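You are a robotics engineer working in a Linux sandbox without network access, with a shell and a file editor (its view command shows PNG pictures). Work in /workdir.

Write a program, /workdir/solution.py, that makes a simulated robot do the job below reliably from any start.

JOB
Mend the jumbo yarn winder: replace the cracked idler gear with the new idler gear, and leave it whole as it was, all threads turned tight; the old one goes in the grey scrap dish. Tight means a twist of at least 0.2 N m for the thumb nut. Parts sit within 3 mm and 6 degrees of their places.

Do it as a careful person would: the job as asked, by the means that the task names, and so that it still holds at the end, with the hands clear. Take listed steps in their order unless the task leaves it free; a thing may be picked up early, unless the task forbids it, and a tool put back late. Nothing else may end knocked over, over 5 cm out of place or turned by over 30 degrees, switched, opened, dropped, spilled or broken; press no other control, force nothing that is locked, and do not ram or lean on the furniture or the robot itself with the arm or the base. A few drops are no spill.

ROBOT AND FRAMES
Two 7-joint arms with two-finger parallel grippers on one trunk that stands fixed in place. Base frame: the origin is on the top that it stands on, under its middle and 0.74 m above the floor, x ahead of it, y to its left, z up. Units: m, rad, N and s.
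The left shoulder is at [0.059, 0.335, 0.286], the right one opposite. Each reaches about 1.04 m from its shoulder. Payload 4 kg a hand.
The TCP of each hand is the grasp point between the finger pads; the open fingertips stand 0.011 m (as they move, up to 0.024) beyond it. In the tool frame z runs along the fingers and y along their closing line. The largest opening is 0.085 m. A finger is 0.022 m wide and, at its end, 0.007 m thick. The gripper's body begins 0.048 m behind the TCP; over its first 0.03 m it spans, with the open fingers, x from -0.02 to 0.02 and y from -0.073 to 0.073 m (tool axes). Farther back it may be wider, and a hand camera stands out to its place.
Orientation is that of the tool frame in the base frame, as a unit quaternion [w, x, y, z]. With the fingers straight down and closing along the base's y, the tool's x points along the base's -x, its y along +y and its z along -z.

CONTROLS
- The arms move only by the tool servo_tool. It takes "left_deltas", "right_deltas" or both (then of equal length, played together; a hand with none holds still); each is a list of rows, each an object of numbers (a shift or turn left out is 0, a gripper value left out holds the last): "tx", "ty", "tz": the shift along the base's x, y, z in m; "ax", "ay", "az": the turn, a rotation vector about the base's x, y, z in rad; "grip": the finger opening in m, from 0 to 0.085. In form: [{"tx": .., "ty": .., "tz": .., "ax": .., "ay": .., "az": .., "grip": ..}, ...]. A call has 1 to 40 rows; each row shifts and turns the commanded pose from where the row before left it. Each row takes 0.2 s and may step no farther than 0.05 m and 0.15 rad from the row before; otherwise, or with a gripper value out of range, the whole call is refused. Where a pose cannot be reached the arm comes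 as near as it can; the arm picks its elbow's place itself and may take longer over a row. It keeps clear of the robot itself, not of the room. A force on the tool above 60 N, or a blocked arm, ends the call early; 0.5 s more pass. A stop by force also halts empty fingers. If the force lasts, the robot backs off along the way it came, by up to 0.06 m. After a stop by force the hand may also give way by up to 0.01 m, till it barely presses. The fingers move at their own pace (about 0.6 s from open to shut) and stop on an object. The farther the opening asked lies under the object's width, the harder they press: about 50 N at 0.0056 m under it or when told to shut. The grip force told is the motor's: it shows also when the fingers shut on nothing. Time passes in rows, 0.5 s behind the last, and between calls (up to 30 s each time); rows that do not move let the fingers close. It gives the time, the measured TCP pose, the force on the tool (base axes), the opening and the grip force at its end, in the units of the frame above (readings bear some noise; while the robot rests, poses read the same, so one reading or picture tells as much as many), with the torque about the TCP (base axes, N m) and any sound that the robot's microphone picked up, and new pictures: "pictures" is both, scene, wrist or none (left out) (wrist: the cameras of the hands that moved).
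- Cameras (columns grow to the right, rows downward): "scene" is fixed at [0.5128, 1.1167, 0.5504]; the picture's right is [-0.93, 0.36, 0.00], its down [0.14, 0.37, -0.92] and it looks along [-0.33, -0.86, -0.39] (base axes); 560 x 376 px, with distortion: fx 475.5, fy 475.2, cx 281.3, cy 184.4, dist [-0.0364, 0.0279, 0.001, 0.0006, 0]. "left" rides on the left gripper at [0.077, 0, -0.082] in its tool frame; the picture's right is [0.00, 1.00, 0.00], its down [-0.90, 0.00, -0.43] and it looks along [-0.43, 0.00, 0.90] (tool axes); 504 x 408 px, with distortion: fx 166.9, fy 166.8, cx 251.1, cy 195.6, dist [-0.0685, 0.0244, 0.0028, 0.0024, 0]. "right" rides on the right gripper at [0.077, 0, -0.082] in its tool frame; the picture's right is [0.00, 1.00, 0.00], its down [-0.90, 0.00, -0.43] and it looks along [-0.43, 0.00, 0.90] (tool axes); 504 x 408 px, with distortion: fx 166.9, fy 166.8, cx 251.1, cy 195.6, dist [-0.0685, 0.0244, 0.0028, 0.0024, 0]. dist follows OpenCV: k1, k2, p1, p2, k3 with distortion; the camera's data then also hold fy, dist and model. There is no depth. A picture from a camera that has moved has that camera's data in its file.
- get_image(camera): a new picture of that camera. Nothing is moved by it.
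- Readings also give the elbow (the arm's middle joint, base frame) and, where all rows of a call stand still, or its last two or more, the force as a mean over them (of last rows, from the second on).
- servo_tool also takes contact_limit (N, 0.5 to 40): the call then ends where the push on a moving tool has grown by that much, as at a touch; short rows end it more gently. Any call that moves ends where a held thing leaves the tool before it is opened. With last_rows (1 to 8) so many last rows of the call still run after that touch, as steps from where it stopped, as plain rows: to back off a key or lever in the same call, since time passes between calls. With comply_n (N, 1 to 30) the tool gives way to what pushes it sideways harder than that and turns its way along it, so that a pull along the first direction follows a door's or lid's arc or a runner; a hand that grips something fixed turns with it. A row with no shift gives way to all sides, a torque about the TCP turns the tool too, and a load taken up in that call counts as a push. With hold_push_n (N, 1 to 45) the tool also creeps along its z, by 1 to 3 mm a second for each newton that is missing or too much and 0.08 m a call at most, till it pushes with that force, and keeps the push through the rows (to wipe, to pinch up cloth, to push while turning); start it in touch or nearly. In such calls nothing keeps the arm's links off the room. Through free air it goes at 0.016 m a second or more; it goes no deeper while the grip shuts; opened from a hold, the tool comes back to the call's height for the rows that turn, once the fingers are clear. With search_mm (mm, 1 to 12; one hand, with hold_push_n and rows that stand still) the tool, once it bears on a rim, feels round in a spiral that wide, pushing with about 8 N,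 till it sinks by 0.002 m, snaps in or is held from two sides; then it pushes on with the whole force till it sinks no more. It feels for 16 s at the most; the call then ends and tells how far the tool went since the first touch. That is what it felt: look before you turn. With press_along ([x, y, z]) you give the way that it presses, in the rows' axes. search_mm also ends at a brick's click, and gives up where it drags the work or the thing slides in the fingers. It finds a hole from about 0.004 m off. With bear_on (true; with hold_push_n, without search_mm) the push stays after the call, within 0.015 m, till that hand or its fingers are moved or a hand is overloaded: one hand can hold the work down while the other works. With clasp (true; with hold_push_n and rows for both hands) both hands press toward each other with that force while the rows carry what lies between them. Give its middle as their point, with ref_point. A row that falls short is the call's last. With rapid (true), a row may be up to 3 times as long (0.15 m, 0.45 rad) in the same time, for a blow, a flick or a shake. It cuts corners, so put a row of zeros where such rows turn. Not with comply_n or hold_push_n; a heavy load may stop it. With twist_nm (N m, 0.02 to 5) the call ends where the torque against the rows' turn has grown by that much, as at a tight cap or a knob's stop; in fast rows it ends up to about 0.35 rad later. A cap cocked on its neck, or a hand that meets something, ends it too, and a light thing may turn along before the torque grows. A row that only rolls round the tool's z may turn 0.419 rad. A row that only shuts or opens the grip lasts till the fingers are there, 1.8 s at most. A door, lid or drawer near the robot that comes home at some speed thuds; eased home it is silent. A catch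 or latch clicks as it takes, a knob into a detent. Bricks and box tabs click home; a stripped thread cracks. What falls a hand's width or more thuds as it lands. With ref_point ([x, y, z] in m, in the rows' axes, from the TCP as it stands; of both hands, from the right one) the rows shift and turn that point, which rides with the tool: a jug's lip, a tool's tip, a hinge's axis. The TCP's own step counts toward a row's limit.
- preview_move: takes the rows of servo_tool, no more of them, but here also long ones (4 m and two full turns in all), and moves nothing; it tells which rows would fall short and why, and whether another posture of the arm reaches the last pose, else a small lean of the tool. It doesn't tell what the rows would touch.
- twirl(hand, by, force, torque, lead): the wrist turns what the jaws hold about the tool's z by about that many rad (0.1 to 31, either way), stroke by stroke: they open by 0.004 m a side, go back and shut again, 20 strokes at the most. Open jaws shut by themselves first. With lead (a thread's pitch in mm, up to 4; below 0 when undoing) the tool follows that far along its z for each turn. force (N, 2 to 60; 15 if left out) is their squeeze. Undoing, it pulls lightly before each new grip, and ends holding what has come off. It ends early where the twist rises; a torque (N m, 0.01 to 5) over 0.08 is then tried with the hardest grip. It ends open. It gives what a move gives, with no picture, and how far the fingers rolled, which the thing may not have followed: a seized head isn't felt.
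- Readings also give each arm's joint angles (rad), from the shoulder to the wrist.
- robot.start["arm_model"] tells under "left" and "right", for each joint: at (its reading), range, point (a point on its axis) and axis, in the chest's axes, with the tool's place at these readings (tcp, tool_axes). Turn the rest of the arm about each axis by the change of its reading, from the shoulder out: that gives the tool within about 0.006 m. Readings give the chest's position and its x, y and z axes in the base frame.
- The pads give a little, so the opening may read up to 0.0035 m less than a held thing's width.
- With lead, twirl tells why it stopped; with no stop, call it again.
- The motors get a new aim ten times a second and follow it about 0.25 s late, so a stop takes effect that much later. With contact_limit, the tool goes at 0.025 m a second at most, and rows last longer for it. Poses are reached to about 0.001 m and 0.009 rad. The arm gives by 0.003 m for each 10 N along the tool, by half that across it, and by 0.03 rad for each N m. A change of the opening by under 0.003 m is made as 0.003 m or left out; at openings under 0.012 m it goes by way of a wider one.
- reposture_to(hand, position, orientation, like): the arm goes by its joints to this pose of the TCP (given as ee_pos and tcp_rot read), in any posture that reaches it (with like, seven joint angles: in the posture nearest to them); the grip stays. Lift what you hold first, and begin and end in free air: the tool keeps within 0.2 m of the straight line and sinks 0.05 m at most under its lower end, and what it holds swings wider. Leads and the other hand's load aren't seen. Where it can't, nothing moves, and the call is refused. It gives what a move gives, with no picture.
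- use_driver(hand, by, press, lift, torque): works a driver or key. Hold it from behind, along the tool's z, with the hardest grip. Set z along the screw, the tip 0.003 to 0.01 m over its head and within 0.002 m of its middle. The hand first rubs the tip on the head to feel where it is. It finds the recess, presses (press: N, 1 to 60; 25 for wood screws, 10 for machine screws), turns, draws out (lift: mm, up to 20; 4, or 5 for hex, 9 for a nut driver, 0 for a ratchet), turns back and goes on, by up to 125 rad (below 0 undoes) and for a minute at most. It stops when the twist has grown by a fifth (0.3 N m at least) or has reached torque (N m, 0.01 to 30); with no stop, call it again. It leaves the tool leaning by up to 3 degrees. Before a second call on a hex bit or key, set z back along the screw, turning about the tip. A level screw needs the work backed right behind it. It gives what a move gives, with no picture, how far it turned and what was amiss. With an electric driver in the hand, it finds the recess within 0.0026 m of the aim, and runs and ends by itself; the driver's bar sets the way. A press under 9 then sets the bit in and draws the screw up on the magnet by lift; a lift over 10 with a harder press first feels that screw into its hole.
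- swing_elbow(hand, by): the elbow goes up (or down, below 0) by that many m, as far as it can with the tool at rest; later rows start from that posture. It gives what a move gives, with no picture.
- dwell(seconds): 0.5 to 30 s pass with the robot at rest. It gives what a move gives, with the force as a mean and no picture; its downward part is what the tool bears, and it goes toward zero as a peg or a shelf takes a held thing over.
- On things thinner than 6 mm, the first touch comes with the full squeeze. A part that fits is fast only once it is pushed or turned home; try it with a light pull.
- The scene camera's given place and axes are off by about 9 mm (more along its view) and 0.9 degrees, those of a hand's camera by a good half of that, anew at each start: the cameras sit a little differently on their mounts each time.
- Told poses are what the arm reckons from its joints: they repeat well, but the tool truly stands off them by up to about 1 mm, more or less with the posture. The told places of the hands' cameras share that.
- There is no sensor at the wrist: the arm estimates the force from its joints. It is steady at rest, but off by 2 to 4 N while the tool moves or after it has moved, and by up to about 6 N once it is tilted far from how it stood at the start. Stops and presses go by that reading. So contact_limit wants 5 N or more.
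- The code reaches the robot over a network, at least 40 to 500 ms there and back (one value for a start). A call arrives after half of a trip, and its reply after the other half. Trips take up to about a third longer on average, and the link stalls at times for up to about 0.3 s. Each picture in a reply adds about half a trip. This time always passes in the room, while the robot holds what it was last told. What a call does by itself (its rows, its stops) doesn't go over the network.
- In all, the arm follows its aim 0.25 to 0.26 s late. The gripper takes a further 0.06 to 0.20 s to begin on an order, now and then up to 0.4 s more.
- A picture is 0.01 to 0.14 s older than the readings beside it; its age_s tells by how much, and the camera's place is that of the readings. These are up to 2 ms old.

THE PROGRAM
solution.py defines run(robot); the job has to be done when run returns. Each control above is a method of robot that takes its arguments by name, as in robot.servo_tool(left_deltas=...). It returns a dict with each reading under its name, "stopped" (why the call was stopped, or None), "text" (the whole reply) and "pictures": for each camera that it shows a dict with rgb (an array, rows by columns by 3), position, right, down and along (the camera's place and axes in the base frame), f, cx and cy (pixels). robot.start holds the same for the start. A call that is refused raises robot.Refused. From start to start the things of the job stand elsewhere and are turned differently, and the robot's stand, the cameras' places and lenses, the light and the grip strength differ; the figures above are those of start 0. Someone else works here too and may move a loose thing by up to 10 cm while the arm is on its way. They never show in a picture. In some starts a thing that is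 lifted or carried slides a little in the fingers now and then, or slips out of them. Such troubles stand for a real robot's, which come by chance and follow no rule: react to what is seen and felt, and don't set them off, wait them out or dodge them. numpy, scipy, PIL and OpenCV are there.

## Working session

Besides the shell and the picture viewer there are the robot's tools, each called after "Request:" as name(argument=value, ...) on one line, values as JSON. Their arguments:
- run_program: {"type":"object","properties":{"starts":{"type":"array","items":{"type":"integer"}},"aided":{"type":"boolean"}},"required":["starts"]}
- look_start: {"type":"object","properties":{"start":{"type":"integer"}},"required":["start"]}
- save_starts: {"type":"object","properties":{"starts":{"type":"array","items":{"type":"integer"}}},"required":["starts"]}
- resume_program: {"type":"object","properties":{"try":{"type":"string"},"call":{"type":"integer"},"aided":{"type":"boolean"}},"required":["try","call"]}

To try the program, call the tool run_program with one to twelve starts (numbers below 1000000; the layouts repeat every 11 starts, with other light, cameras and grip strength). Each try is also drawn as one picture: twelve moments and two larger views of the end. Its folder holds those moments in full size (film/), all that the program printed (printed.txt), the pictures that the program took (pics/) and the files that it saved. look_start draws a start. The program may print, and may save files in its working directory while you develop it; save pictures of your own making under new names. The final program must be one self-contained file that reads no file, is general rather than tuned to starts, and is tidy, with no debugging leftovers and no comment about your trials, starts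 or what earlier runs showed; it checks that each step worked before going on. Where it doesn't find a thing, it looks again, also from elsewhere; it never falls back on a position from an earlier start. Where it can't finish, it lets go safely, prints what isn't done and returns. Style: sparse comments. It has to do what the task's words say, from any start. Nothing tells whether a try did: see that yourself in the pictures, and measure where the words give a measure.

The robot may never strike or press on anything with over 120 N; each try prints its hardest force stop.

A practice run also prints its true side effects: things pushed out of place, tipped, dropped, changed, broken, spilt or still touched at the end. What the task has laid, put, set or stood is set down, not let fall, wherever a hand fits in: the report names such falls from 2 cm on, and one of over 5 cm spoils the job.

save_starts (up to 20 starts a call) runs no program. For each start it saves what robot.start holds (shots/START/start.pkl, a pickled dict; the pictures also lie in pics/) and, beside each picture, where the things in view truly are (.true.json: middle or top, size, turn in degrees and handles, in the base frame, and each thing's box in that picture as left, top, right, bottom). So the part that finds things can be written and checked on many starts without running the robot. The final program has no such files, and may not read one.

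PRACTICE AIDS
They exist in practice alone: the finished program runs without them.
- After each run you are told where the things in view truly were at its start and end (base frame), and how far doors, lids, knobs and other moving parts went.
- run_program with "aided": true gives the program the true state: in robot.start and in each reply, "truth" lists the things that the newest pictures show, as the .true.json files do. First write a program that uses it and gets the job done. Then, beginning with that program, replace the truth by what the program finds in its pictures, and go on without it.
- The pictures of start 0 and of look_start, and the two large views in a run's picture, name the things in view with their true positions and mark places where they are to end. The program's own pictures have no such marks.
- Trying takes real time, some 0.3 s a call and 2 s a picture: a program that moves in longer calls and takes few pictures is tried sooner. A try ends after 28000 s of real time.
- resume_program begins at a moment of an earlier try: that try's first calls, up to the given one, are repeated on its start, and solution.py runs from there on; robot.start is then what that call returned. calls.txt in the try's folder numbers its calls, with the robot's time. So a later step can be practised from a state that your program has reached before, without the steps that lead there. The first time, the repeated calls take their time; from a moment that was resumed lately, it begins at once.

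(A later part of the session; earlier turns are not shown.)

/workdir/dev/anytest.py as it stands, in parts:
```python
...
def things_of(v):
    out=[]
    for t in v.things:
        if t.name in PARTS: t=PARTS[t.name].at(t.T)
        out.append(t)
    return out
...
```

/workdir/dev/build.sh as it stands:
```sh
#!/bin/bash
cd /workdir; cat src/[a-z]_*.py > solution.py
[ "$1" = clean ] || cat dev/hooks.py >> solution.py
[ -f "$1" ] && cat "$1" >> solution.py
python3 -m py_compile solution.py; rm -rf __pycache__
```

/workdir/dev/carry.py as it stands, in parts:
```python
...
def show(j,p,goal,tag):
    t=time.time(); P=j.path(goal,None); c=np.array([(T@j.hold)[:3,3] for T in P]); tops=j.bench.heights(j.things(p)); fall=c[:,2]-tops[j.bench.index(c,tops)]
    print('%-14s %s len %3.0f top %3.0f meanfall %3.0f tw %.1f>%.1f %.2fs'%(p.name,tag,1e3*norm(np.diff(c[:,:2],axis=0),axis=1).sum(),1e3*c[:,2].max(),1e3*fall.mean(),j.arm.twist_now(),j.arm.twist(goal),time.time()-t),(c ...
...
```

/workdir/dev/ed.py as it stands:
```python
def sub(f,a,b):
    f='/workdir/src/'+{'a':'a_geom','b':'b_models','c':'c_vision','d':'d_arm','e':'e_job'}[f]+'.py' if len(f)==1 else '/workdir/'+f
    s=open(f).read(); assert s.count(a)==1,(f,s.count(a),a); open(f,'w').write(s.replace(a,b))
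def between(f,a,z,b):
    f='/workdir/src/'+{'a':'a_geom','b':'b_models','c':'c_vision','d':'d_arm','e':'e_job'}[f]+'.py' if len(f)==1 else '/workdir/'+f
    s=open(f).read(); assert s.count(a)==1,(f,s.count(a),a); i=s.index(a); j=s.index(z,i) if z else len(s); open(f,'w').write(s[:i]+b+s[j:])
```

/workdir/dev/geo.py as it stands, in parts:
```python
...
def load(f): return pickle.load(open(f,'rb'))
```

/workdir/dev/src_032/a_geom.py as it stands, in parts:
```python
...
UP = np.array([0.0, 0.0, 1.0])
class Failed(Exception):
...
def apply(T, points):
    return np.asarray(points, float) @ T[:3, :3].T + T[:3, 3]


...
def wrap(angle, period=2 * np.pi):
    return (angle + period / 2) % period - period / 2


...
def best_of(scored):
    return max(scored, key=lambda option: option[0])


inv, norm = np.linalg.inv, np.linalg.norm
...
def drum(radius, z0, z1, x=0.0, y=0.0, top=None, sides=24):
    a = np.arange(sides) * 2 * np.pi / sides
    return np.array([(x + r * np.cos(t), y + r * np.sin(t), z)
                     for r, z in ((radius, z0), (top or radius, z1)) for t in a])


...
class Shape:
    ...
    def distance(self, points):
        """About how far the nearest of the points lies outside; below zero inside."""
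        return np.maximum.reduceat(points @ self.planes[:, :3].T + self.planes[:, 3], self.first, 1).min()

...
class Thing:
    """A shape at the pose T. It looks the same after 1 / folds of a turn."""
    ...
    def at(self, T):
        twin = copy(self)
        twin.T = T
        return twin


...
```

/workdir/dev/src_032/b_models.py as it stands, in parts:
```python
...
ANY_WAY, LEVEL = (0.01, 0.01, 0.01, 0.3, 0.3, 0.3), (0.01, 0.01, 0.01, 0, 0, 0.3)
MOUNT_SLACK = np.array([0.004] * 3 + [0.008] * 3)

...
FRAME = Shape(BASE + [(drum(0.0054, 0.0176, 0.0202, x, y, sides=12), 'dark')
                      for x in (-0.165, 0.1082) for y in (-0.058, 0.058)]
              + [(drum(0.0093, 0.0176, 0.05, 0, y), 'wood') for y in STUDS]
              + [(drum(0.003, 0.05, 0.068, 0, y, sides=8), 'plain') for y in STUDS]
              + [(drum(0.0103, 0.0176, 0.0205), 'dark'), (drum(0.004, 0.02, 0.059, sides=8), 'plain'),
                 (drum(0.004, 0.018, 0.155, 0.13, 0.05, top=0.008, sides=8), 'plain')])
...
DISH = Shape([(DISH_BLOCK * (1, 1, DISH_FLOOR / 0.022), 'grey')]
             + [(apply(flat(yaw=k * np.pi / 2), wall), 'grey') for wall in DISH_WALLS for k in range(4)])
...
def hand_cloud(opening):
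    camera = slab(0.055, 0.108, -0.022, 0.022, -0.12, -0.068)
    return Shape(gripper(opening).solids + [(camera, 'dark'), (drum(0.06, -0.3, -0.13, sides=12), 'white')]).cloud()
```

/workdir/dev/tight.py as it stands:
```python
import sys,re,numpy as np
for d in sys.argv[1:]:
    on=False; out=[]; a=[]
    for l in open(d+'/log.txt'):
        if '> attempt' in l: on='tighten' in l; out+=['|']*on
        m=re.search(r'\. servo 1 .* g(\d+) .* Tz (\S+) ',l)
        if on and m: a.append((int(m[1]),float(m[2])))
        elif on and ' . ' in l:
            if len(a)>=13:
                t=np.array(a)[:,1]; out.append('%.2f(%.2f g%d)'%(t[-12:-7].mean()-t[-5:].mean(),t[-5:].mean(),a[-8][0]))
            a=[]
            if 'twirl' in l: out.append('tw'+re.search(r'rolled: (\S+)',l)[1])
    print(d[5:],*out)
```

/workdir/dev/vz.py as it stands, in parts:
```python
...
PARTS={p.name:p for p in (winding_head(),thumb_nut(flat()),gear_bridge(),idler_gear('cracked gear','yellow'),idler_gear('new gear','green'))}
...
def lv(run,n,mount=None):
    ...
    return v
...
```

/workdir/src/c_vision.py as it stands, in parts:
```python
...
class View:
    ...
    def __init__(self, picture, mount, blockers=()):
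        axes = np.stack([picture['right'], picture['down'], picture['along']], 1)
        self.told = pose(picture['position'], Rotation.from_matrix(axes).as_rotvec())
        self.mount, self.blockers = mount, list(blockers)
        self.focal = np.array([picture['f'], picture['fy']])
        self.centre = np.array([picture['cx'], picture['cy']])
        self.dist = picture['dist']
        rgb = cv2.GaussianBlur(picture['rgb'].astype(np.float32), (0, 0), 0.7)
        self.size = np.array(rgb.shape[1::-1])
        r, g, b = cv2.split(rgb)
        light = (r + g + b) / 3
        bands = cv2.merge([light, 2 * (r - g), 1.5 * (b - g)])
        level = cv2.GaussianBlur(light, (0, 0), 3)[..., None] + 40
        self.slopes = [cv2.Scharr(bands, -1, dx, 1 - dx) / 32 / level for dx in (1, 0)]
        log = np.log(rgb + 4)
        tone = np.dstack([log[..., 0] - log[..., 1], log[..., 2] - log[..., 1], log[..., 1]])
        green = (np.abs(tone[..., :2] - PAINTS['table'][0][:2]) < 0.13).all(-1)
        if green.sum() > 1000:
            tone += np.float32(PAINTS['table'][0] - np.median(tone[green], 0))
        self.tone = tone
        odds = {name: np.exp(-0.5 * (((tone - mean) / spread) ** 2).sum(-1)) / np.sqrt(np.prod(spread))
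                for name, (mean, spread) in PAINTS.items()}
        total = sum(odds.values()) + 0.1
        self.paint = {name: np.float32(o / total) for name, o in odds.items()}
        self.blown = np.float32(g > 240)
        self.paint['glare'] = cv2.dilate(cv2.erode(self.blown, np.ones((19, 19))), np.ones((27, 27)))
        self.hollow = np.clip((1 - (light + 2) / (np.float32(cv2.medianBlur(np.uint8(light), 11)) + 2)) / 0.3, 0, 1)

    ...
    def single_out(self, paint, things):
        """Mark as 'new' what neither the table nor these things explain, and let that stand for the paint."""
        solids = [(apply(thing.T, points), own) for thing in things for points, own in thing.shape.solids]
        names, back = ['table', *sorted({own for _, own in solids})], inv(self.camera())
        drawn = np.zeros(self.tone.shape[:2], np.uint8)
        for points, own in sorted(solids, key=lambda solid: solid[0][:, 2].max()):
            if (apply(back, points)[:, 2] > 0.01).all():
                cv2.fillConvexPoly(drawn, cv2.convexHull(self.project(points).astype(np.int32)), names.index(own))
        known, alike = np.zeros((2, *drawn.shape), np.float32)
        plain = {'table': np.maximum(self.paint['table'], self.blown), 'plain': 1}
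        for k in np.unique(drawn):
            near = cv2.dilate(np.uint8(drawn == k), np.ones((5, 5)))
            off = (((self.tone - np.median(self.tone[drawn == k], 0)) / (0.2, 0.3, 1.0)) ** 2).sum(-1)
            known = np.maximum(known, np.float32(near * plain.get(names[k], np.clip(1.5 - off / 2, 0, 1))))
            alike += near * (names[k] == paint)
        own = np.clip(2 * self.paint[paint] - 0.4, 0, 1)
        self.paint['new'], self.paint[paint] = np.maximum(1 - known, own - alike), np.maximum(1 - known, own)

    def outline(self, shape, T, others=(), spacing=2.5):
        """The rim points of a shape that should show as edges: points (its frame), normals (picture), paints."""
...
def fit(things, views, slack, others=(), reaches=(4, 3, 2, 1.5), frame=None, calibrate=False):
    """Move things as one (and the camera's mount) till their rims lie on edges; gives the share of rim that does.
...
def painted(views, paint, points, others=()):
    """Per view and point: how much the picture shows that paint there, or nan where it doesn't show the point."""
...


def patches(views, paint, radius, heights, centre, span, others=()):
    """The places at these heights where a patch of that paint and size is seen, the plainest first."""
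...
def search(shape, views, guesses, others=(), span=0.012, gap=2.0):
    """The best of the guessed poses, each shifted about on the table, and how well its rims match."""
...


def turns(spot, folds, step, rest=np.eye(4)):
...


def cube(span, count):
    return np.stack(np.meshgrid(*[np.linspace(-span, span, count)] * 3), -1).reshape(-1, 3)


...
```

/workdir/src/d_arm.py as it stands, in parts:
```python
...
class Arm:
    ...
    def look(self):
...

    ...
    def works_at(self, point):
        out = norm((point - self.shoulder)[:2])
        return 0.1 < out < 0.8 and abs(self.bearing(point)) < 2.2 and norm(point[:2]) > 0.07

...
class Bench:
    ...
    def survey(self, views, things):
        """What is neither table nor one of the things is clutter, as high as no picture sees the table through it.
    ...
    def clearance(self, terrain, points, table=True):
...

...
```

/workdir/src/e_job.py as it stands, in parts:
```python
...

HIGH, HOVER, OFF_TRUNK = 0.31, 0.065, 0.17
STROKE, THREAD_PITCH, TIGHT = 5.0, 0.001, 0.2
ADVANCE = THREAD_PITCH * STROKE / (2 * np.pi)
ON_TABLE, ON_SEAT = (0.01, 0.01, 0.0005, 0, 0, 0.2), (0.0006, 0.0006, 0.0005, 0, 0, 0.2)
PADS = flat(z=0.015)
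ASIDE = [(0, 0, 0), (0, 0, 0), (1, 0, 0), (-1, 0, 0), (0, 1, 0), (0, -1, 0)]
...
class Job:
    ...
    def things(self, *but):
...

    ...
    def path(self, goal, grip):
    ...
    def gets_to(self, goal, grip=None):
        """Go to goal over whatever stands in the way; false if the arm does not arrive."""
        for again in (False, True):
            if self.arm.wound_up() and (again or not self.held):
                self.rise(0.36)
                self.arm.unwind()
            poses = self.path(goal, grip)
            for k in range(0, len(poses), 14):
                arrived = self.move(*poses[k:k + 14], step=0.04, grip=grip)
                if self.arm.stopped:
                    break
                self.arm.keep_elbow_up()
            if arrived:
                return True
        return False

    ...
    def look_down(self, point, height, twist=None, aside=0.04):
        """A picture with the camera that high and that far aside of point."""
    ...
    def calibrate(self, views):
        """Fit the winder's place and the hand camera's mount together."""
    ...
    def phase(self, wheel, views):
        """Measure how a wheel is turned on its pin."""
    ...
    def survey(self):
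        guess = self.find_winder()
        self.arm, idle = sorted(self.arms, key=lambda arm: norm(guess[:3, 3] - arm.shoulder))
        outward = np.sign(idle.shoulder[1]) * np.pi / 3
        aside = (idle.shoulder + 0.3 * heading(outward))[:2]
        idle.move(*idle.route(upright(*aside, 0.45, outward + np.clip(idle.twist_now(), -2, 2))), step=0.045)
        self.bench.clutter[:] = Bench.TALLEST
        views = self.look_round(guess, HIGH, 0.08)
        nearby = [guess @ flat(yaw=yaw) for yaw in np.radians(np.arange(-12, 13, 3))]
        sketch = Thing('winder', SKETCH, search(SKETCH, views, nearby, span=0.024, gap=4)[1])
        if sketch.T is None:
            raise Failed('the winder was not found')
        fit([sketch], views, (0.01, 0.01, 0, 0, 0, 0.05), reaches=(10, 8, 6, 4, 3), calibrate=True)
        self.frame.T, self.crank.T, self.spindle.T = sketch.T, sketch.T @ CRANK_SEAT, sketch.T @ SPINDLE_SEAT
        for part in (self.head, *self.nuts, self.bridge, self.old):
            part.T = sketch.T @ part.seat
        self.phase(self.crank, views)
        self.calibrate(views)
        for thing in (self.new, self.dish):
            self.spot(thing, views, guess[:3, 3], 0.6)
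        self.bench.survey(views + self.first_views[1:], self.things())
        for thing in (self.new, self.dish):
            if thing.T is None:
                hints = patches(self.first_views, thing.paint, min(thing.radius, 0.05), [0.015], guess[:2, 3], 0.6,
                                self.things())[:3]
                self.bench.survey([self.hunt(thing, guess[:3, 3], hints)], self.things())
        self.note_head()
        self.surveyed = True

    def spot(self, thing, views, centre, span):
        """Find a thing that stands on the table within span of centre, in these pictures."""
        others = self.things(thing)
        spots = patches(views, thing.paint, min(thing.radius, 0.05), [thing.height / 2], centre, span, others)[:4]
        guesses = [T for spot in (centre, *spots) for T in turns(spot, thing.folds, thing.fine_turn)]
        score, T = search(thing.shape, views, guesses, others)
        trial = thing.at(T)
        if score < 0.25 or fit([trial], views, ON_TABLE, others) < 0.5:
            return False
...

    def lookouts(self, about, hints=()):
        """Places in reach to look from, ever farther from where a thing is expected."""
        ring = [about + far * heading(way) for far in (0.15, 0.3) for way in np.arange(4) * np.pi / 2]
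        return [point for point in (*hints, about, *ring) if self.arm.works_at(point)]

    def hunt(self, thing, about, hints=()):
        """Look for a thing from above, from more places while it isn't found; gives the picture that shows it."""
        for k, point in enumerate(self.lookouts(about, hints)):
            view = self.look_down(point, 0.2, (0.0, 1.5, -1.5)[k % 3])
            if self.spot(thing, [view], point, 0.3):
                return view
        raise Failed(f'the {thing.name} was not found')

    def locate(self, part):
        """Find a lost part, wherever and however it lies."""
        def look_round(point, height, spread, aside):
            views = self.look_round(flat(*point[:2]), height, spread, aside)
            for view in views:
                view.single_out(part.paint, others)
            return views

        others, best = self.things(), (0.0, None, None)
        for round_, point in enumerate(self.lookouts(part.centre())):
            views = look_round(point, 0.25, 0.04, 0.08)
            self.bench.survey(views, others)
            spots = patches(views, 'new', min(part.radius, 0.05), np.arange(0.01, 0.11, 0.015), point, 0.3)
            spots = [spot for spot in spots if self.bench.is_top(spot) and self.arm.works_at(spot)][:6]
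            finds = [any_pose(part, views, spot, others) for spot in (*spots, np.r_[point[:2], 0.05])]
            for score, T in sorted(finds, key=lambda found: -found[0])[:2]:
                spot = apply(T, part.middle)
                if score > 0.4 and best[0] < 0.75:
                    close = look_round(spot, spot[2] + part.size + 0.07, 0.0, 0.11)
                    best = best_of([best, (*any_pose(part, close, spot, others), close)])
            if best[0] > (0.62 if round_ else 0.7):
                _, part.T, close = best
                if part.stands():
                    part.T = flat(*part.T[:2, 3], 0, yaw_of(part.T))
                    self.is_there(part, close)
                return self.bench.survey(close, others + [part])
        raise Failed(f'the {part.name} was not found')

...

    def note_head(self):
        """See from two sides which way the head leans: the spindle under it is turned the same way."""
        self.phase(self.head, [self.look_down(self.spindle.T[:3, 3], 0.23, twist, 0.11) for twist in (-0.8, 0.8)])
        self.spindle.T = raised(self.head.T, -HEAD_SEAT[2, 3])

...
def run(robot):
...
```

```bash
cd /workdir && cat > /tmp/e1.py <<'E'
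from ed import *
sub('c',"def cube(span, count):",'''def sightings(thing, views, centre, span, others):
    """The poses in which a thing may stand on the table within span of centre, each after its worth; the best first."""
    spots = patches(views, thing.paint, min(thing.radius, 0.05), [thing.height / 2], centre, span, others)[:6]
    ring, found = drum(thing.radius + 0.012, 0, 0)[None], []
    for spot in (centre, *spots):
        score, T = search(thing.shape, views, turns(spot, thing.folds, thing.fine_turn), others,
                          max(0.012, thing.radius / 3), 2.5)
        if T is not None:
            trial = thing.at(T)
            score += fit([trial], views, ON_TABLE, others)
            bare = painted(views, 'bare', apply(trial.T, ring), [trial, *others])
            found.append((score - max(0, 0.9 - np.nansum(bare) / (np.isfinite(bare).sum() + 1)), trial.T))
    return sorted(found, key=lambda option: -option[0])


def cube(span, count):''')
sub('c',"""        self.blown = np.float32(g > 240)
        self.paint['glare'] = cv2.dilate(cv2.erode(self.blown, np.ones((19, 19))), np.ones((27, 27)))
""","""        self.paint['bare'] = np.float32((self.paint['table'] > 0.3) | (g > 240))
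        self.paint['glare'] = cv2.dilate(cv2.erode(np.float32(g > 240), np.ones((19, 19))), np.ones((27, 27)))
""")
sub('c',"np.maximum(self.paint['table'], self.blown)","np.maximum(self.paint['table'], self.paint['bare'] * self.paint['glare'])")
sub('e',"ON_TABLE, ON_SEAT = (0.01, 0.01, 0.0005, 0, 0, 0.2), (0.0006, 0.0006, 0.0005, 0, 0, 0.2)\n","")
sub('b',"MOUNT_SLACK =","ON_TABLE, ON_SEAT = (0.01, 0.01, 0.0005, 0, 0, 0.2), (0.0006, 0.0006, 0.0005, 0, 0, 0.2)\nMOUNT_SLACK =")
sub('d',"norm(point[:2]) > 0.07","norm(point[:2] + (0.15, 0)) > 0.22")
between('e',"""            if thing.T is None:
                hints""","    def lookouts",'''            if thing.T is None:
                hints = [T[:3, 3] for seen in (views, *([view] for view in self.first_views))
                         for score, T in sightings(thing, seen, guess[:3, 3], 0.6, self.things())[:2] if score > 0.4]
                self.bench.survey([self.hunt(thing, guess[:3, 3], hints)], self.things())
        self.note_head(views)
        self.surveyed = True

    def spot(self, thing, views, centre, span):
        """Find a thing that stands on the table within span of centre, in these pictures."""
        score, T = best_of([(0.0, None), *sightings(thing, views, centre, span, self.things(thing))])
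        if score > SURE:
            thing.T = T
        return score > SURE

''')
between('e',"        for k, point in enumerate(self.lookouts(about, hints)):","    def locate",'''        def look(point, twist):
            view = self.look_down(point, 0.2, twist)
            return *best_of([(0.0, None), *sightings(thing, [view], point, 0.3, self.things(thing))]), view

        best = (0.0, None, None)
        for k, point in enumerate(self.lookouts(about, hints)):
            twist = (0.0, 1.5, -1.5)[k % 3]
            score, T, _ = look(point, twist)
            if score > 0.5 and self.arm.works_at(T[:3, 3]):
                best = best_of([best, look(T[:3, 3], wrap(twist + 1.5, 4.5))])
            if best[0] > SURE + 0.1 - 0.025 * k:
                thing.T = best[1]
                return best[2]
        raise Failed(f'the {thing.name} was not found')

''')
sub('e',"HIGH, HOVER, OFF_TRUNK = 0.31, 0.065, 0.17","HIGH, HOVER, OFF_TRUNK, SURE = 0.31, 0.065, 0.17, 0.82")
sub('e',"def note_head(self):","def note_head(self, views):")
sub('e','''"""See from two sides which way''','''"""See which way''')
sub('e',"""        self.phase(self.head, [self.look_down(self.spindle.T[:3, 3], 0.23, twist, 0.11) for twist in (-0.8, 0.8)])
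""","""        close = [self.look_down(self.spindle.T[:3, 3], 0.23, twist, 0.11) for twist in (-0.8, 0.8)]
        self.calibrate(views + close)
        self.phase(self.head, views + close)
""")
sub('e',"""            poses = self.path(goal, grip)
""","""            poses, body = self.path(goal, grip), apply(goal, hand_cloud(self.arm.opening))
            wary = again or self.bench.clearance(self.bench.clutter, body, table=False) < 0
""")
sub('e',"step=0.04, grip=grip)","step=0.04, grip=grip, **({'contact_limit': 15} if wary else {}))")
E
dev/py /tmp/e1.py; cat > dev/dish.py <<'E'
from anytest import *
def one(run):
    V=[lv(run,n) for n in range(4)]; th=things_of(lv(run,6)); st=pickle.load(open('runs/'+run+'/start.pkl','rb')); out=run[:3]+run[9:].rjust(4)
    for name,t in (('idler gear',PARTS['new gear']),('grey scrap dish',Thing('scrap dish',DISH,folds=4))):
        x=[x for x in st['truth']+V[0].truth if x['name']==name][0]; p=np.array(x.get('centre') or x['top'])
        S=sightings(t,V,th[0].T[:3,3],.6,[o for o in th if o.name not in (t.name,'scrap dish')])
        out+=' %.2f/%.2f'%tuple(max([s for s,T in S if (norm(T[:2,3]-p[:2])<.01)==k],default=0) for k in (1,0))
    return out
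cv2.setNumThreads(1)
with Pool(2) as p: print(' | '.join(p.map(one,[r[5:] for r in sys.argv[1:]],1)))
E
time dev/py dev/dish.py runs/037* runs/032* runs/028*
```

```text
multiprocessing.pool.RemoteTraceback: 
"""
Traceback (most recent call last):
  File "/workdir/dev/dish.py", line 6, in one
    S=sightings(t,V,th[0].T[:3,3],.6,[o for o in th if o.name not in (t.name,'scrap dish')])
                    ~~^^^
IndexError: list index out of range
"""

The above exception was the direct cause of the following exception:

Traceback (most recent call last):
  File "/workdir/dev/dish.py", line 10, in <module>
    with Pool(2) as p: print(' | '.join(p.map(one,[r[5:] for r in sys.argv[1:]],1)))
                                        ~~~~~^^^^^^^^^^^^^^^^^^^^^^^^^^^^^^^^^^^^^
IndexError: list index out of range

real	1m4.517s
user	2m0.137s
sys	0m5.921s
```

```bash
cd /workdir && sed -i 's/; st=pickle.load/\n    if not th: return run\n    st=pickle.load/' dev/dish.py && time dev/py dev/dish.py runs/037* runs/032* runs/028*; dev/build.sh
```

```text
037 133 1.44/0.00 1.23/0.52 | 037 141 1.11/0.42 0.93/0.36 | 037  16 1.33/0.11 0.87/0.75 | 037 200 1.48/0.00 1.33/0.45 | 037 210 1.52/0.00 1.52/0.73 | 037 212 0.94/0.24 0.74/0.79 | 037 216 1.45/0.24 1.26/0.75 | 037  37 1.05/0.00 1.25/0.43 | 032 130 1.47/0.00 1.51/0.75 | 032 131 1.31/-0.02 1.05/0.50 | 032 132 1.36/0.00 1.52/0.49 | 032 133 1.48/0.00 1.32/0.48 | 032 134 1.50/0.00 1.47/0.76 | 032 135 1.35/0.49 1.08/0.43 | 032 136 1.19/-0.38 1.46/0.88 | 032 137 1.40/0.46 0.88/0.80 | 032 138 1.48/-0.32 1.52/0.72 | 032 139 1.43/-0.37 1.36/0.79 | 032 140 1.33/-0.35 1.43/0.35 | 032_start141 | 028 100 1.21/0.00 1.50/0.74 | 028 101 1.49/0.00 1.41/0.74 | 028 102 1.38/-0.42 1.09/0.76 | 028 103 1.17/-0.07 1.53/0.46 | 028 104 1.31/-0.55 1.16/0.44 |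 028 105 1.43/-0.41 1.19/0.56 | 028 106 1.31/0.34 1.11/0.42 | 028 107 1.49/-0.38 1.31/0.74 | 028 108 1.39/0.00 1.19/0.74 | 028 109 1.31/0.00 1.06/0.72 | 028 110 1.35/0.00 1.43/0.50 | 028 111 1.31/0.00 1.13/0.76
real	0m59.754s
user	1m51.636s
sys	0m5.415s
```

Request:
save_starts(starts=[300,301,302,303,304,305,306,307,308,309,310,311,312,313,314,315,316,317,318,319])

```text
shots/300: start.pkl, pics/000_scene.true.json, pics/000_right.true.json, pics/000_left.true.json
shots/301: start.pkl, pics/000_scene.true.json, pics/000_right.true.json, pics/000_left.true.json
shots/302: start.pkl, pics/000_scene.true.json, pics/000_right.true.json, pics/000_left.true.json
shots/303: start.pkl, pics/000_scene.true.json, pics/000_right.true.json, pics/000_left.true.json
shots/304: start.pkl, pics/000_scene.true.json, pics/000_right.true.json, pics/000_left.true.json
shots/305: start.pkl, pics/000_scene.true.json, pics/000_right.true.json, pics/000_left.true.json
shots/306: start.pkl, pics/000_scene.true.json, pics/000_right.true.json, pics/000_left.true.json
shots/307: start.pkl, pics/000_scene.true.json, pics/000_right.true.json, pics/000_left.true.json
shots/308: start.pkl, pics/000_scene.true.json, pics/000_right.true.json, pics/000_left.true.json
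shots/309: start.pkl, pics/000_scene.true.json, pics/000_right.true.json, pics/000_left.true.json
shots/310: start.pkl, pics/000_scene.true.json, pics/000_right.true.json, pics/000_left.true.json
shots/311: start.pkl, pics/000_scene.true.json, pics/000_right.true.json, pics/000_left.true.json
shots/312: start.pkl, pics/000_scene.true.json, pics/000_right.true.json, pics/000_left.true.json
shots/313: start.pkl, pics/000_scene.true.json, pics/000_right.true.json, pics/000_left.true.json
shots/314: start.pkl, pics/000_scene.true.json, pics/000_right.true.json, pics/000_left.true.json
shots/315: start.pkl, pics/000_scene.true.json, pics/000_right.true.json, pics/000_left.true.json
shots/316: start.pkl, pics/000_scene.true.json, pics/000_right.true.json, pics/000_left.true.json
shots/317: start.pkl, pics/000_scene.true.json, pics/000_right.true.json, pics/000_left.true.json
shots/318: start.pkl, pics/000_scene.true.json, pics/000_right.true.json, pics/000_left.true.json
shots/319: start.pkl, pics/000_scene.true.json, pics/000_right.true.json, pics/000_left.true.json
```

```bash
cd /workdir && cat > /tmp/v.py <<'E'
from anytest import *
for run in ('037_start16','037_start210','037_start212','032_start130','032_start136','032_start137','032_start139','028_start100'):
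    V=[lv(run,n) for n in range(4)]; th=things_of(lv(run,6)); t=Thing('scrap dish',DISH,folds=4); o=[o for o in th if o.name!='scrap dish']
    print(run,[(round(s,2).item(),T[:2,3].round(2).tolist(),sum(len(v.outline(DISH,T,o)[0]) for v in V)) for s,T in sightings(t,V,th[0].T[:3,3],.6,o)[:3]])
E
dev/py /tmp/v.py
```

```text
037_start16 [(0.87, [0.47, -0.19], 45), (0.75, [0.49, 0.18], 71), (-0.08, [0.02, 0.33], 7)]
037_start210 [(1.52, [0.11, -0.17], 73), (0.73, [-0.01, 0.02], 36), (0.31, [0.23, -0.41], 53)]
037_start212 [(0.79, [0.49, 0.2], 72), (0.74, [0.47, -0.19], 53), (-0.11, [-0.01, 0.35], 16)]
032_start130 [(1.51, [0.22, 0.16], 66), (0.75, [0.24, 0.52], 76), (0.43, [-0.0, -0.01], 26)]
032_start136 [(1.46, [0.27, 0.22], 67), (0.88, [0.01, 0.05], 11), (0.75, [0.24, 0.53], 74)]
032_start137 [(0.88, [0.47, -0.19], 40), (0.8, [0.49, 0.18], 71), (0.02, [0.26, -0.06], 68)]
032_start139 [(1.36, [0.47, -0.19], 58), (0.79, [0.49, 0.19], 71), (-0.01, [0.24, 0.0], 83)]
028_start100 [(1.5, [0.11, -0.17], 71), (0.74, [0.24, -0.44], 82), (0.35, [0.04, -0.05], 51)]
```

```bash
cd /workdir && cat > /tmp/e1.py <<'E'
from ed import *
between('c',"def sightings(","def cube(","")
sub('e',"    def spot(self, thing",'''    def sightings(self, thing, views, centre, span):
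        """The poses in which a thing may stand on the table about centre, each after its worth; the best first."""
        others, ring, found = self.things(thing), drum(thing.radius + 0.012, 0, 0)[None], [(0.0, None)]
        spots = patches(views, thing.paint, min(thing.radius, 0.05), [thing.height / 2], centre, span, others)[:6]
        for spot in (centre, *spots):
            guesses = turns(spot, thing.folds, thing.fine_turn)
            score, T = search(thing.shape, views, guesses, others, max(0.012, thing.radius / 3), 2.5)
            if score and self.arm.works_at(T[:3, 3]) and FRAME.distance(apply(inv(self.frame.T) @ T, [0.01 * UP])) > 0:
                trial = thing.at(T)
                score += fit([trial], views, ON_TABLE, others)
                bare = painted(views, 'bare', apply(trial.T, ring), [trial, *others])
                found.append((score - max(0, 0.9 - np.nansum(bare) / (np.isfinite(bare).sum() + 1)), trial.T))
        return sorted(found, key=lambda option: -option[0])

    def spot(self, thing''')
sub('e',"in sightings(thing, seen, guess[:3, 3], 0.6, self.things())[:2]","in self.sightings(thing, seen, guess[:3, 3], 0.6)[:2]")
sub('e',"best_of([(0.0, None), *sightings(thing, views, centre, span, self.things(thing))])","self.sightings(thing, views, centre, span)[0]")
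sub('e',"*best_of([(0.0, None), *sightings(thing, [view], point, 0.3, self.things(thing))]), view","*self.sightings(thing, [view], point, 0.3)[0], view")
E
dev/py /tmp/e1.py; dev/build.sh; cat > /tmp/light.py <<'E'
from vz import *
import json
rows=[]
for s in sorted(int(x) for x in os.listdir('shots') if x.isdigit()):
    d=pickle.load(open(f'shots/{s}/start.pkl','rb')); r={}
    for c in ('left','right','scene'):
        t=json.load(open(f'shots/{s}/pics/000_{c}.true.json')); t=t['things'] if isinstance(t,dict) else t; p=d['pictures'][c]; v=None
        for x in t:
            if x['name'] in('gear bridge','idler gear','grey scrap dish','winding head'):
                b=[k for k in x if 'box' in k][0]; l,u,rr,b=np.array(x[b]).astype(int)+(-8,-8,8,8); w=p['rgb'][max(u,0):b,max(l,0):rr]
                if w.size: r[x['name']]=max(r.get(x['name'],0),(w[...,1]>245).mean())
    rows.append((max(r.values()),s,{k[-4:]:round(float(v),2) for k,v in r.items()}))
for r in sorted(rows,key=lambda r:-r[0])[:int(sys.argv[1])]: print(r[1],*r[2].items())
E
dev/py /tmp/light.py 10
```

```text
Traceback (most recent call last):
  File "/tmp/light.py", line 10, in <module>
    b=[k for k in x if 'box' in k][0]; l,u,rr,b=np.array(x[b]).astype(int)+(-8,-8,8,8); w=p['rgb'][max(u,0):b,max(l,0):rr]
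      ~~~~~~~~~~~~~~~~~~~~~~~~~~~~^^^
IndexError: list index out of range
```

Request:
save_starts(starts=[320,321,322,323,324,325,326,327,328,329,330,331,332,333,334,335,336,337,338,339])

```text
shots/320: start.pkl, pics/000_scene.true.json, pics/000_right.true.json, pics/000_left.true.json
shots/321: start.pkl, pics/000_scene.true.json, pics/000_right.true.json, pics/000_left.true.json
shots/322: start.pkl, pics/000_scene.true.json, pics/000_right.true.json, pics/000_left.true.json
shots/323: start.pkl, pics/000_scene.true.json, pics/000_right.true.json, pics/000_left.true.json
shots/324: start.pkl, pics/000_scene.true.json, pics/000_right.true.json, pics/000_left.true.json
shots/325: start.pkl, pics/000_scene.true.json, pics/000_right.true.json, pics/000_left.true.json
shots/326: start.pkl, pics/000_scene.true.json, pics/000_right.true.json, pics/000_left.true.json
shots/327: start.pkl, pics/000_scene.true.json, pics/000_right.true.json, pics/000_left.true.json
shots/328: start.pkl, pics/000_scene.true.json, pics/000_right.true.json, pics/000_left.true.json
shots/329: start.pkl, pics/000_scene.true.json, pics/000_right.true.json, pics/000_left.true.json
shots/330: start.pkl, pics/000_scene.true.json, pics/000_right.true.json, pics/000_left.true.json
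shots/331: start.pkl, pics/000_scene.true.json, pics/000_right.true.json, pics/000_left.true.json
shots/332: start.pkl, pics/000_scene.true.json, pics/000_right.true.json, pics/000_left.true.json
shots/333: start.pkl, pics/000_scene.true.json, pics/000_right.true.json, pics/000_left.true.json
shots/334: start.pkl, pics/000_scene.true.json, pics/000_right.true.json, pics/000_left.true.json
shots/335: start.pkl, pics/000_scene.true.json, pics/000_right.true.json, pics/000_left.true.json
shots/336: start.pkl, pics/000_scene.true.json, pics/000_right.true.json, pics/000_left.true.json
shots/337: start.pkl, pics/000_scene.true.json, pics/000_right.true.json, pics/000_left.true.json
shots/338: start.pkl, pics/000_scene.true.json, pics/000_right.true.json, pics/000_left.true.json
shots/339: start.pkl, pics/000_scene.true.json, pics/000_right.true.json, pics/000_left.true.json
```

```bash
cd /workdir && python3 -c "
import json; t=json.load(open('shots/300/pics/000_scene.true.json')); print(str(t)[:330])"; sed -i "s/b=\[k for k in x if 'box' in k\]\[0\]/b=([k for k in x if isinstance(x[k],list) and len(x[k])==4]+[0])[0]\n                if not b: continue\n                pass/" /tmp/light.py; dev/py /tmp/light.py 14
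```

```text
{'time_s': 0.0, 'things': [{'name': 'crank wheel', 'centre': [0.47, 0.1, 0.054], 'size': [0.127, 0.126, 0.066], 'yaw': 90.0, 'tilt': 0, 'foot_top_z': [0.021, 0.087], 'box': [255, 218, 305, 249]}, {'name': 'spindle gear', 'centre': [0.47, 0.233, 0.05], 'size': [0.047, 0.045, 0.058], 'yaw': 108.0, 'tilt': 0, 'foot_top_z': [0.021, 
200 ('gear', 0.0) ('idge', 0.15) ('head', 0.58)
212 ('gear', 0.4) ('idge', 0.0) ('head', 0.0)
211 ('gear', 0.0) ('idge', 0.37) ('head', 0.25) ('dish', 0.02)
23 ('gear', 0.0) ('idge', 0.34) ('head', 0.32)
311 ('gear', 0.0) ('idge', 0.02) ('head', 0.32) ('dish', 0.0)
204 ('gear', 0.0) ('idge', 0.32) ('head', 0.12) ('dish', 0.0)
30 ('gear', 0.0) ('idge', 0.3) ('head', 0.0) ('dish', 0.0)
217 ('gear', 0.0) ('idge', 0.28) ('head', 0.0) ('dish', 0.0)
20 ('gear', 0.0) ('idge', 0.28) ('head', 0.03) ('dish', 0.0)
209 ('gear', 0.0) ('idge', 0.27) ('head', 0.0) ('dish', 0.0)
42 ('gear', 0.0) ('idge', 0.27) ('head', 0.0)
0 ('gear', 0.0) ('idge', 0.24) ('head', 0.0)
50 ('gear', 0.0) ('idge', 0.02) ('head', 0.0) ('dish', 0.24)
218 ('gear', 0.0) ('idge', 0.13) ('head', 0.23)
```

Request:
run_program(starts=[212,200,211,311,50,204], aided=true)

```text
start 212: the program ran to its end; ended at 666 s after 325 calls; force stops 0; side effects: none; picture: runs/040_start212/film.png
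truly, at the start (base frame, m): crank wheel middle [0.47, 0.1, 0.054], turned 90.0 degrees; spindle gear middle [0.47, 0.233, 0.05], turned 108.0 degrees; idler gear middle [0.353, -0.029, 0.014], turned 66.0 degrees; gear bridge middle [0.47, 0.211, 0.055], turned 90.0 degrees; winding head middle [0.47, 0.234, 0.125], turned 108.0 degrees; axle cap middle [0.47, 0.1, 0.051], turned 90.0 degrees; thumb nut middle [0.52, 0.187, 0.068], turned 90.0 degrees; thumb nut middle [0.42, 0.187, 0.068], turned 90.0 degrees; cracked idler gear middle [0.468, 0.187, 0.035], turned 90.0 degrees; grey scrap dish top [0.47, -0.19, 0.003], turned 90.0 degrees; winder leaflet middle [0.159, -0.019, 0.133], turned 90.0 degrees
truly, at the end (base frame, m): crank wheel middle [0.47, 0.1, 0.054], turned 94.0 degrees; spindle gear middle [0.47, 0.233, 0.05], turned 123.0 degrees; idler gear middle [0.47, 0.186, 0.035], turned 25.0 degrees; gear bridge middle [0.47, 0.211, 0.055], turned 90.0 degrees; winding head middle [0.311, 0.287, 0.062], turned 100.0 degrees; axle cap middle [0.47, 0.1, 0.051], turned 90.0 degrees; thumb nut middle [0.501, 0.348, 0.014], turned 29.0 degrees; thumb nut middle [0.356, 0.156, 0.008], turned 119.0 degrees; cracked idler gear middle [0.465, -0.186, 0.018], turned 62.0 degrees; grey scrap dish top [0.47, -0.19, 0.003], turned 90.0 degrees
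Stopped because the hand does not get at the thumb nut. Not done: stand up the thumb nut; put back a thumb nut; put back a thumb nut; tighten a thumb nut; tighten a thumb nut; put back the winding head; check the result
t 660.6 looks 67

start 200: the program ran to its end; ended at 1085 s after 498 calls; force stops 0; side effects: none; picture: runs/040_start200/film.png
truly, at the start (base frame, m): crank wheel middle [0.22, 0.45, 0.054], turned 90.0 degrees; spindle gear middle [0.22, 0.583, 0.05], turned 108.0 degrees; idler gear middle [0.332, 0.287, 0.014], turned -119.0 degrees; gear bridge middle [0.22, 0.561, 0.055], turned 90.0 degrees; winding head middle [0.22, 0.584, 0.125], turned 108.0 degrees; axle cap middle [0.22, 0.45, 0.051], turned 90.0 degrees; thumb nut middle [0.27, 0.537, 0.068], turned 90.0 degrees; thumb nut middle [0.17, 0.537, 0.068], turned 90.0 degrees; cracked idler gear middle [0.218, 0.537, 0.035], turned 90.0 degrees; grey scrap dish top [0.202, 0.264, 0.003], turned 173.0 degrees; folded orange t-shirt middle [0.204, -0.143, 0.052], turned 90.0 degrees
truly, at the end (base frame, m): crank wheel middle [0.22, 0.45, 0.054], turned 90.0 degrees; spindle gear middle [0.22, 0.583, 0.05], turned 107.0 degrees; idler gear middle [0.22, 0.537, 0.035], turned 174.0 degrees; gear bridge middle [0.22, 0.561, 0.055], turned 90.0 degrees; winding head middle [0.22, 0.584, 0.125], turned 107.0 degrees; axle cap middle [0.22, 0.45, 0.051], turned 90.0 degrees; thumb nut middle [0.27, 0.537, 0.068], turned 63.0 degrees; thumb nut middle [0.17, 0.537, 0.068], turned -129.0 degrees; cracked idler gear middle [0.204, 0.264, 0.018], turned 97.0 degrees; grey scrap dish top [0.202, 0.264, 0.003], turned 173.0 degrees; grey scrap dish middle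 [0.202, 0.264, 0.011], turned 173.0 degrees; winder leaflet middle [-0.139, 0.387, 0.133], turned 95.0 degrees; folded orange t-shirt middle [0.204, -0.143, 0.052], turned 90.0 degrees
t 1083.0 looks 82

start 211: the program ran to its end; ended at 1135 s after 481 calls; force stops 0; side effects: none; picture: runs/040_start211/film.png
truly, at the start (base frame, m): crank wheel middle [0.22, 0.45, 0.054], turned 90.0 degrees; idler gear middle [0.332, 0.287, 0.014], turned -119.0 degrees; gear bridge middle [0.22, 0.561, 0.055], turned 90.0 degrees; winding head middle [0.22, 0.584, 0.125], turned 108.0 degrees; axle cap middle [0.22, 0.45, 0.051], turned 90.0 degrees; thumb nut middle [0.27, 0.537, 0.068], turned 90.0 degrees; thumb nut middle [0.17, 0.537, 0.068], turned 90.0 degrees; cracked idler gear middle [0.218, 0.537, 0.035], turned 90.0 degrees; grey scrap dish top [0.202, 0.264, 0.003], turned 173.0 degrees; folded orange t-shirt middle [0.204, -0.143, 0.052], turned 90.0 degrees; folded orange t-shirt middle [0.202, -0.15, 0.031], turned 91.0 degrees; folded orange t-shirt middle [0.214, -0.144, 0.01], turned 89.0 degrees; grey scrap dish middle [0.202, 0.264, 0.011], turned 173.0 degrees
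truly, at the end (base frame, m): crank wheel middle [0.22, 0.45, 0.054], turned 90.0 degrees; idler gear middle [0.22, 0.537, 0.035], turned 173.0 degrees; gear bridge middle [0.22, 0.561, 0.055], turned 90.0 degrees; winding head middle [0.22, 0.584, 0.125], turned 109.0 degrees; axle cap middle [0.22, 0.45, 0.051], turned 90.0 degrees; thumb nut middle [0.27, 0.537, 0.068], turned 126.0 degrees; thumb nut middle [0.17, 0.537, 0.068], turned -175.0 degrees; cracked idler gear middle [0.203, 0.262, 0.018], turned 99.0 degrees; grey scrap dish top [0.202, 0.264, 0.003], turned 173.0 degrees; grey scrap dish middle [0.202, 0.264, 0.011], turned 173.0 degrees; winder leaflet middle [-0.139, 0.387, 0.133], turned 95.0 degrees; folded orange t-shirt middle [0.204, -0.143, 0.052], turned 90.0 degrees
t 1132.8 looks 73

start 311: the program ran to its end; ended at 869 s after 418 calls; force stops 0; side effects: none; picture: runs/040_start311/film.png
truly, at the start (base frame, m): crank wheel middle [0.47, 0.1, 0.054], turned 90.0 degrees; spindle gear middle [0.47, 0.233, 0.05], turned 108.0 degrees; idler gear middle [0.353, -0.029, 0.014], turned 66.0 degrees; gear bridge middle [0.47, 0.211, 0.055], turned 90.0 degrees; winding head middle [0.47, 0.234, 0.125], turned 108.0 degrees; axle cap middle [0.47, 0.1, 0.051], turned 90.0 degrees; thumb nut middle [0.52, 0.187, 0.068], turned 90.0 degrees; thumb nut middle [0.42, 0.187, 0.068], turned 90.0 degrees; cracked idler gear middle [0.468, 0.187, 0.035], turned 90.0 degrees; grey scrap dish top [0.47, -0.19, 0.003], turned 90.0 degrees; winder leaflet middle [0.159, -0.019, 0.133], turned 90.0 degrees; grey scrap dish middle [0.47, -0.19, 0.011], turned 90.0 degrees
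truly, at the end (base frame, m): crank wheel middle [0.47, 0.1, 0.054], turned 90.0 degrees; idler gear middle [0.47, 0.187, 0.035], turned 35.0 degrees; gear bridge middle [0.47, 0.211, 0.055], turned 90.0 degrees; winding head middle [0.47, 0.234, 0.125], turned 106.0 degrees; axle cap middle [0.47, 0.1, 0.051], turned 90.0 degrees; thumb nut middle [0.52, 0.187, 0.068], turned -157.0 degrees; thumb nut middle [0.42, 0.187, 0.068], turned -142.0 degrees; cracked idler gear middle [0.469, -0.189, 0.018], turned 71.0 degrees; grey scrap dish top [0.47, -0.19, 0.003], turned 90.0 degrees; grey scrap dish middle [0.47, -0.19, 0.011], turned 90.0 degrees; winder leaflet middle [0.159, -0.019, 0.133], turned 90.0 degrees; folded orange t-shirt middle [0.454, -0.493, 0.052], turned 90.0 degrees; folded orange t-shirt middle [0.452, -0.5, 0.031], turned 91.0 degrees; folded orange t-shirt middle [0.464, -0.494, 0.01], turned 89.0 degrees
t 868.1 looks 59

start 50: the program ran to its end; ended at 889 s after 419 calls; force stops 0; side effects: none; picture: runs/040_start50/film.png
truly, at the start (base frame, m): crank wheel middle [0.22, 0.45, 0.054], turned 90.0 degrees; spindle gear middle [0.22, 0.583, 0.05], turned 108.0 degrees; idler gear middle [0.307, 0.287, 0.014], turned 43.0 degrees; gear bridge middle [0.22, 0.561, 0.055], turned 90.0 degrees; winding head middle [0.22, 0.584, 0.125], turned 108.0 degrees; axle cap middle [0.22, 0.45, 0.051], turned 90.0 degrees; thumb nut middle [0.27, 0.537, 0.068], turned 90.0 degrees; thumb nut middle [0.17, 0.537, 0.068], turned 90.0 degrees; cracked idler gear middle [0.218, 0.537, 0.035], turned 90.0 degrees; grey scrap dish top [0.172, 0.227, 0.003], turned -93.0 degrees; folded orange t-shirt middle [0.204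, -0.143, 0.052], turned 90.0 degrees; folded orange t-shirt middle [0.202, -0.15, 0.031], turned 91.0 degrees; folded orange t-shirt middle [0.214, -0.144, 0.01], turned 89.0 degrees; grey scrap dish middle [0.172, 0.227, 0.011], turned -93.0 degrees
truly, at the end (base frame, m): crank wheel middle [0.22, 0.45, 0.054], turned 90.0 degrees; spindle gear middle [0.22, 0.583, 0.05], turned 108.0 degrees; idler gear middle [0.22, 0.537, 0.035], turned -49.0 degrees; gear bridge middle [0.22, 0.561, 0.055], turned 90.0 degrees; winding head middle [0.22, 0.584, 0.125], turned 108.0 degrees; axle cap middle [0.22, 0.45, 0.051], turned 90.0 degrees; thumb nut middle [0.27, 0.537, 0.068], turned -145.0 degrees; thumb nut middle [0.17, 0.537, 0.068], turned -131.0 degrees; cracked idler gear middle [0.177, 0.255, 0.028], turned 91.0 degrees; grey scrap dish top [0.172, 0.227, 0.003], turned -93.0 degrees; grey scrap dish middle [0.172, 0.227, 0.011], turned -93.0 degrees; winder leaflet middle [-0.159, 0.457, 0.133], turned 81.0 degrees
t 887.5 looks 58

start 204: the program ran to its end; ended at 886 s after 422 calls; force stops 0; side effects: none; picture: runs/040_start204/film.png
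truly, at the start (base frame, m): crank wheel middle [0.22, 0.45, 0.054], turned 90.0 degrees; spindle gear middle [0.22, 0.583, 0.05], turned 108.0 degrees; idler gear middle [0.307, 0.287, 0.014], turned 43.0 degrees; gear bridge middle [0.22, 0.561, 0.055], turned 90.0 degrees; winding head middle [0.22, 0.584, 0.125], turned 108.0 degrees; axle cap middle [0.22, 0.45, 0.051], turned 90.0 degrees; thumb nut middle [0.27, 0.537, 0.068], turned 90.0 degrees; thumb nut middle [0.17, 0.537, 0.068], turned 90.0 degrees; cracked idler gear middle [0.218, 0.537, 0.035], turned 90.0 degrees; grey scrap dish top [0.172, 0.227, 0.003], turned -93.0 degrees; folded orange t-shirt middle [0.204, -0.143, 0.052], turned 90.0 degrees; folded orange t-shirt middle [0.202, -0.15, 0.031], turned 91.0 degrees; folded orange t-shirt middle [0.214, -0.144, 0.01], turned 89.0 degrees; grey scrap dish middle [0.172, 0.227, 0.011], turned -93.0 degrees
truly, at the end (base frame, m): crank wheel middle [0.22, 0.45, 0.054], turned 90.0 degrees; spindle gear middle [0.22, 0.583, 0.05], turned 107.0 degrees; idler gear middle [0.22, 0.537, 0.035], turned -48.0 degrees; gear bridge middle [0.22, 0.561, 0.055], turned 90.0 degrees; winding head middle [0.22, 0.584, 0.125], turned 107.0 degrees; axle cap middle [0.22, 0.45, 0.051], turned 90.0 degrees; thumb nut middle [0.27, 0.537, 0.068], turned -145.0 degrees; thumb nut middle [0.17, 0.537, 0.068], turned -15.0 degrees; cracked idler gear middle [0.172, 0.227, 0.018], turned 82.0 degrees; grey scrap dish top [0.172, 0.227, 0.003], turned -93.0 degrees; grey scrap dish middle [0.172, 0.227, 0.011], turned -93.0 degrees; winder leaflet middle [-0.159, 0.457, 0.133], turned 81.0 degrees; folded orange t-shirt middle [0.204, -0.143, 0.052], turned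 90.0 degrees; folded orange t-shirt middle [0.202, -0.15, 0.031], turned 91.0 degrees; folded orange t-shirt middle [0.214, -0.144, 0.01], turned 89.0 degrees
t 884.4 looks 58
```

```bash
cd /workdir && dev/py dev/rec2.py runs/040*; dev/py dev/tight.py runs/040*; cat > dev/show.sh <<'E'
#!/bin/bash
# show.sh RUN FROMCALL TOCALL [regex]
awk -v a=$2 -v b=$3 '{c=substr($2,2)+0} c>=a&&c<=b' /workdir/runs/$1/log.txt | grep -E "${4:-.}" | sed -E 's/ q \[.*\] ez....//; s/ +/ /g; s/^ ?[0-9.]+ //; s/stopped in row [0-9]+ \([a-z ]+\): //; s/.contact_limit.: /lim/' | cut -c1-${W:-190}
E
chmod +x dev/show.sh; grep -E '> scrap|> fit_gear' runs/040_start50/log.txt
```

```text
== 040_start200 
  c92 SLIP (289.8 735.4 46.9 y-175.5 t0.5) | c93!! gets_to Anew() | plan L40 P140 W27 >105 | c131!! park Anew() | slid | c451!! aim_at_seat Anew() | slid
== 040_start204 
== 040_start211 c221!! confirm Anew() | c244!! plan_rescue Hemmed('the hand does not get at the gear bridge') | make_way gear bridge  | c254!! fetch Anew() | retry
== 040_start212 
  c164 SLIP (469.9 217.2 100.4 y-90.1 t0.1) | c165!! ease Anew() | slid | hunt scrap dish [ 0.4665 - | 
  c300 SLIP (538.2 325.1 60.2 y119.0 t0.1) | c301!! gets_to Anew() | c324!! plan_rescue Hemmed('the hand does not get at the thumb nut') | make_way thumb nut  | c324!! plan_rescue Hemmed('the hand does not get at the thumb nut') | make_way thumb nut  | c324!! plan_rescue Hemmed('the hand does not get at the thumb nut') | make_way thumb nut  | c324!! make_way Hemmed('the hand does not get at the thumb nut')
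== 040_start311 retry
== 040_start50 
040_start200 | 0.21(0.18 g46) | 0.21(0.26 g46)
040_start204 | 0.31(0.10 g39) | 0.34(0.04 g39)
040_start211 | 0.25(-0.00 g44) | 0.37(0.00 g44)
040_start212
040_start311 | 0.36(-0.06 g38) | 0.34(-0.05 g38)
040_start50 | 0.39(0.02 g46) | 0.27(-0.02 g46)
 384.4 c170   > scrap 
 414.4 c189   > fit_gear 
```

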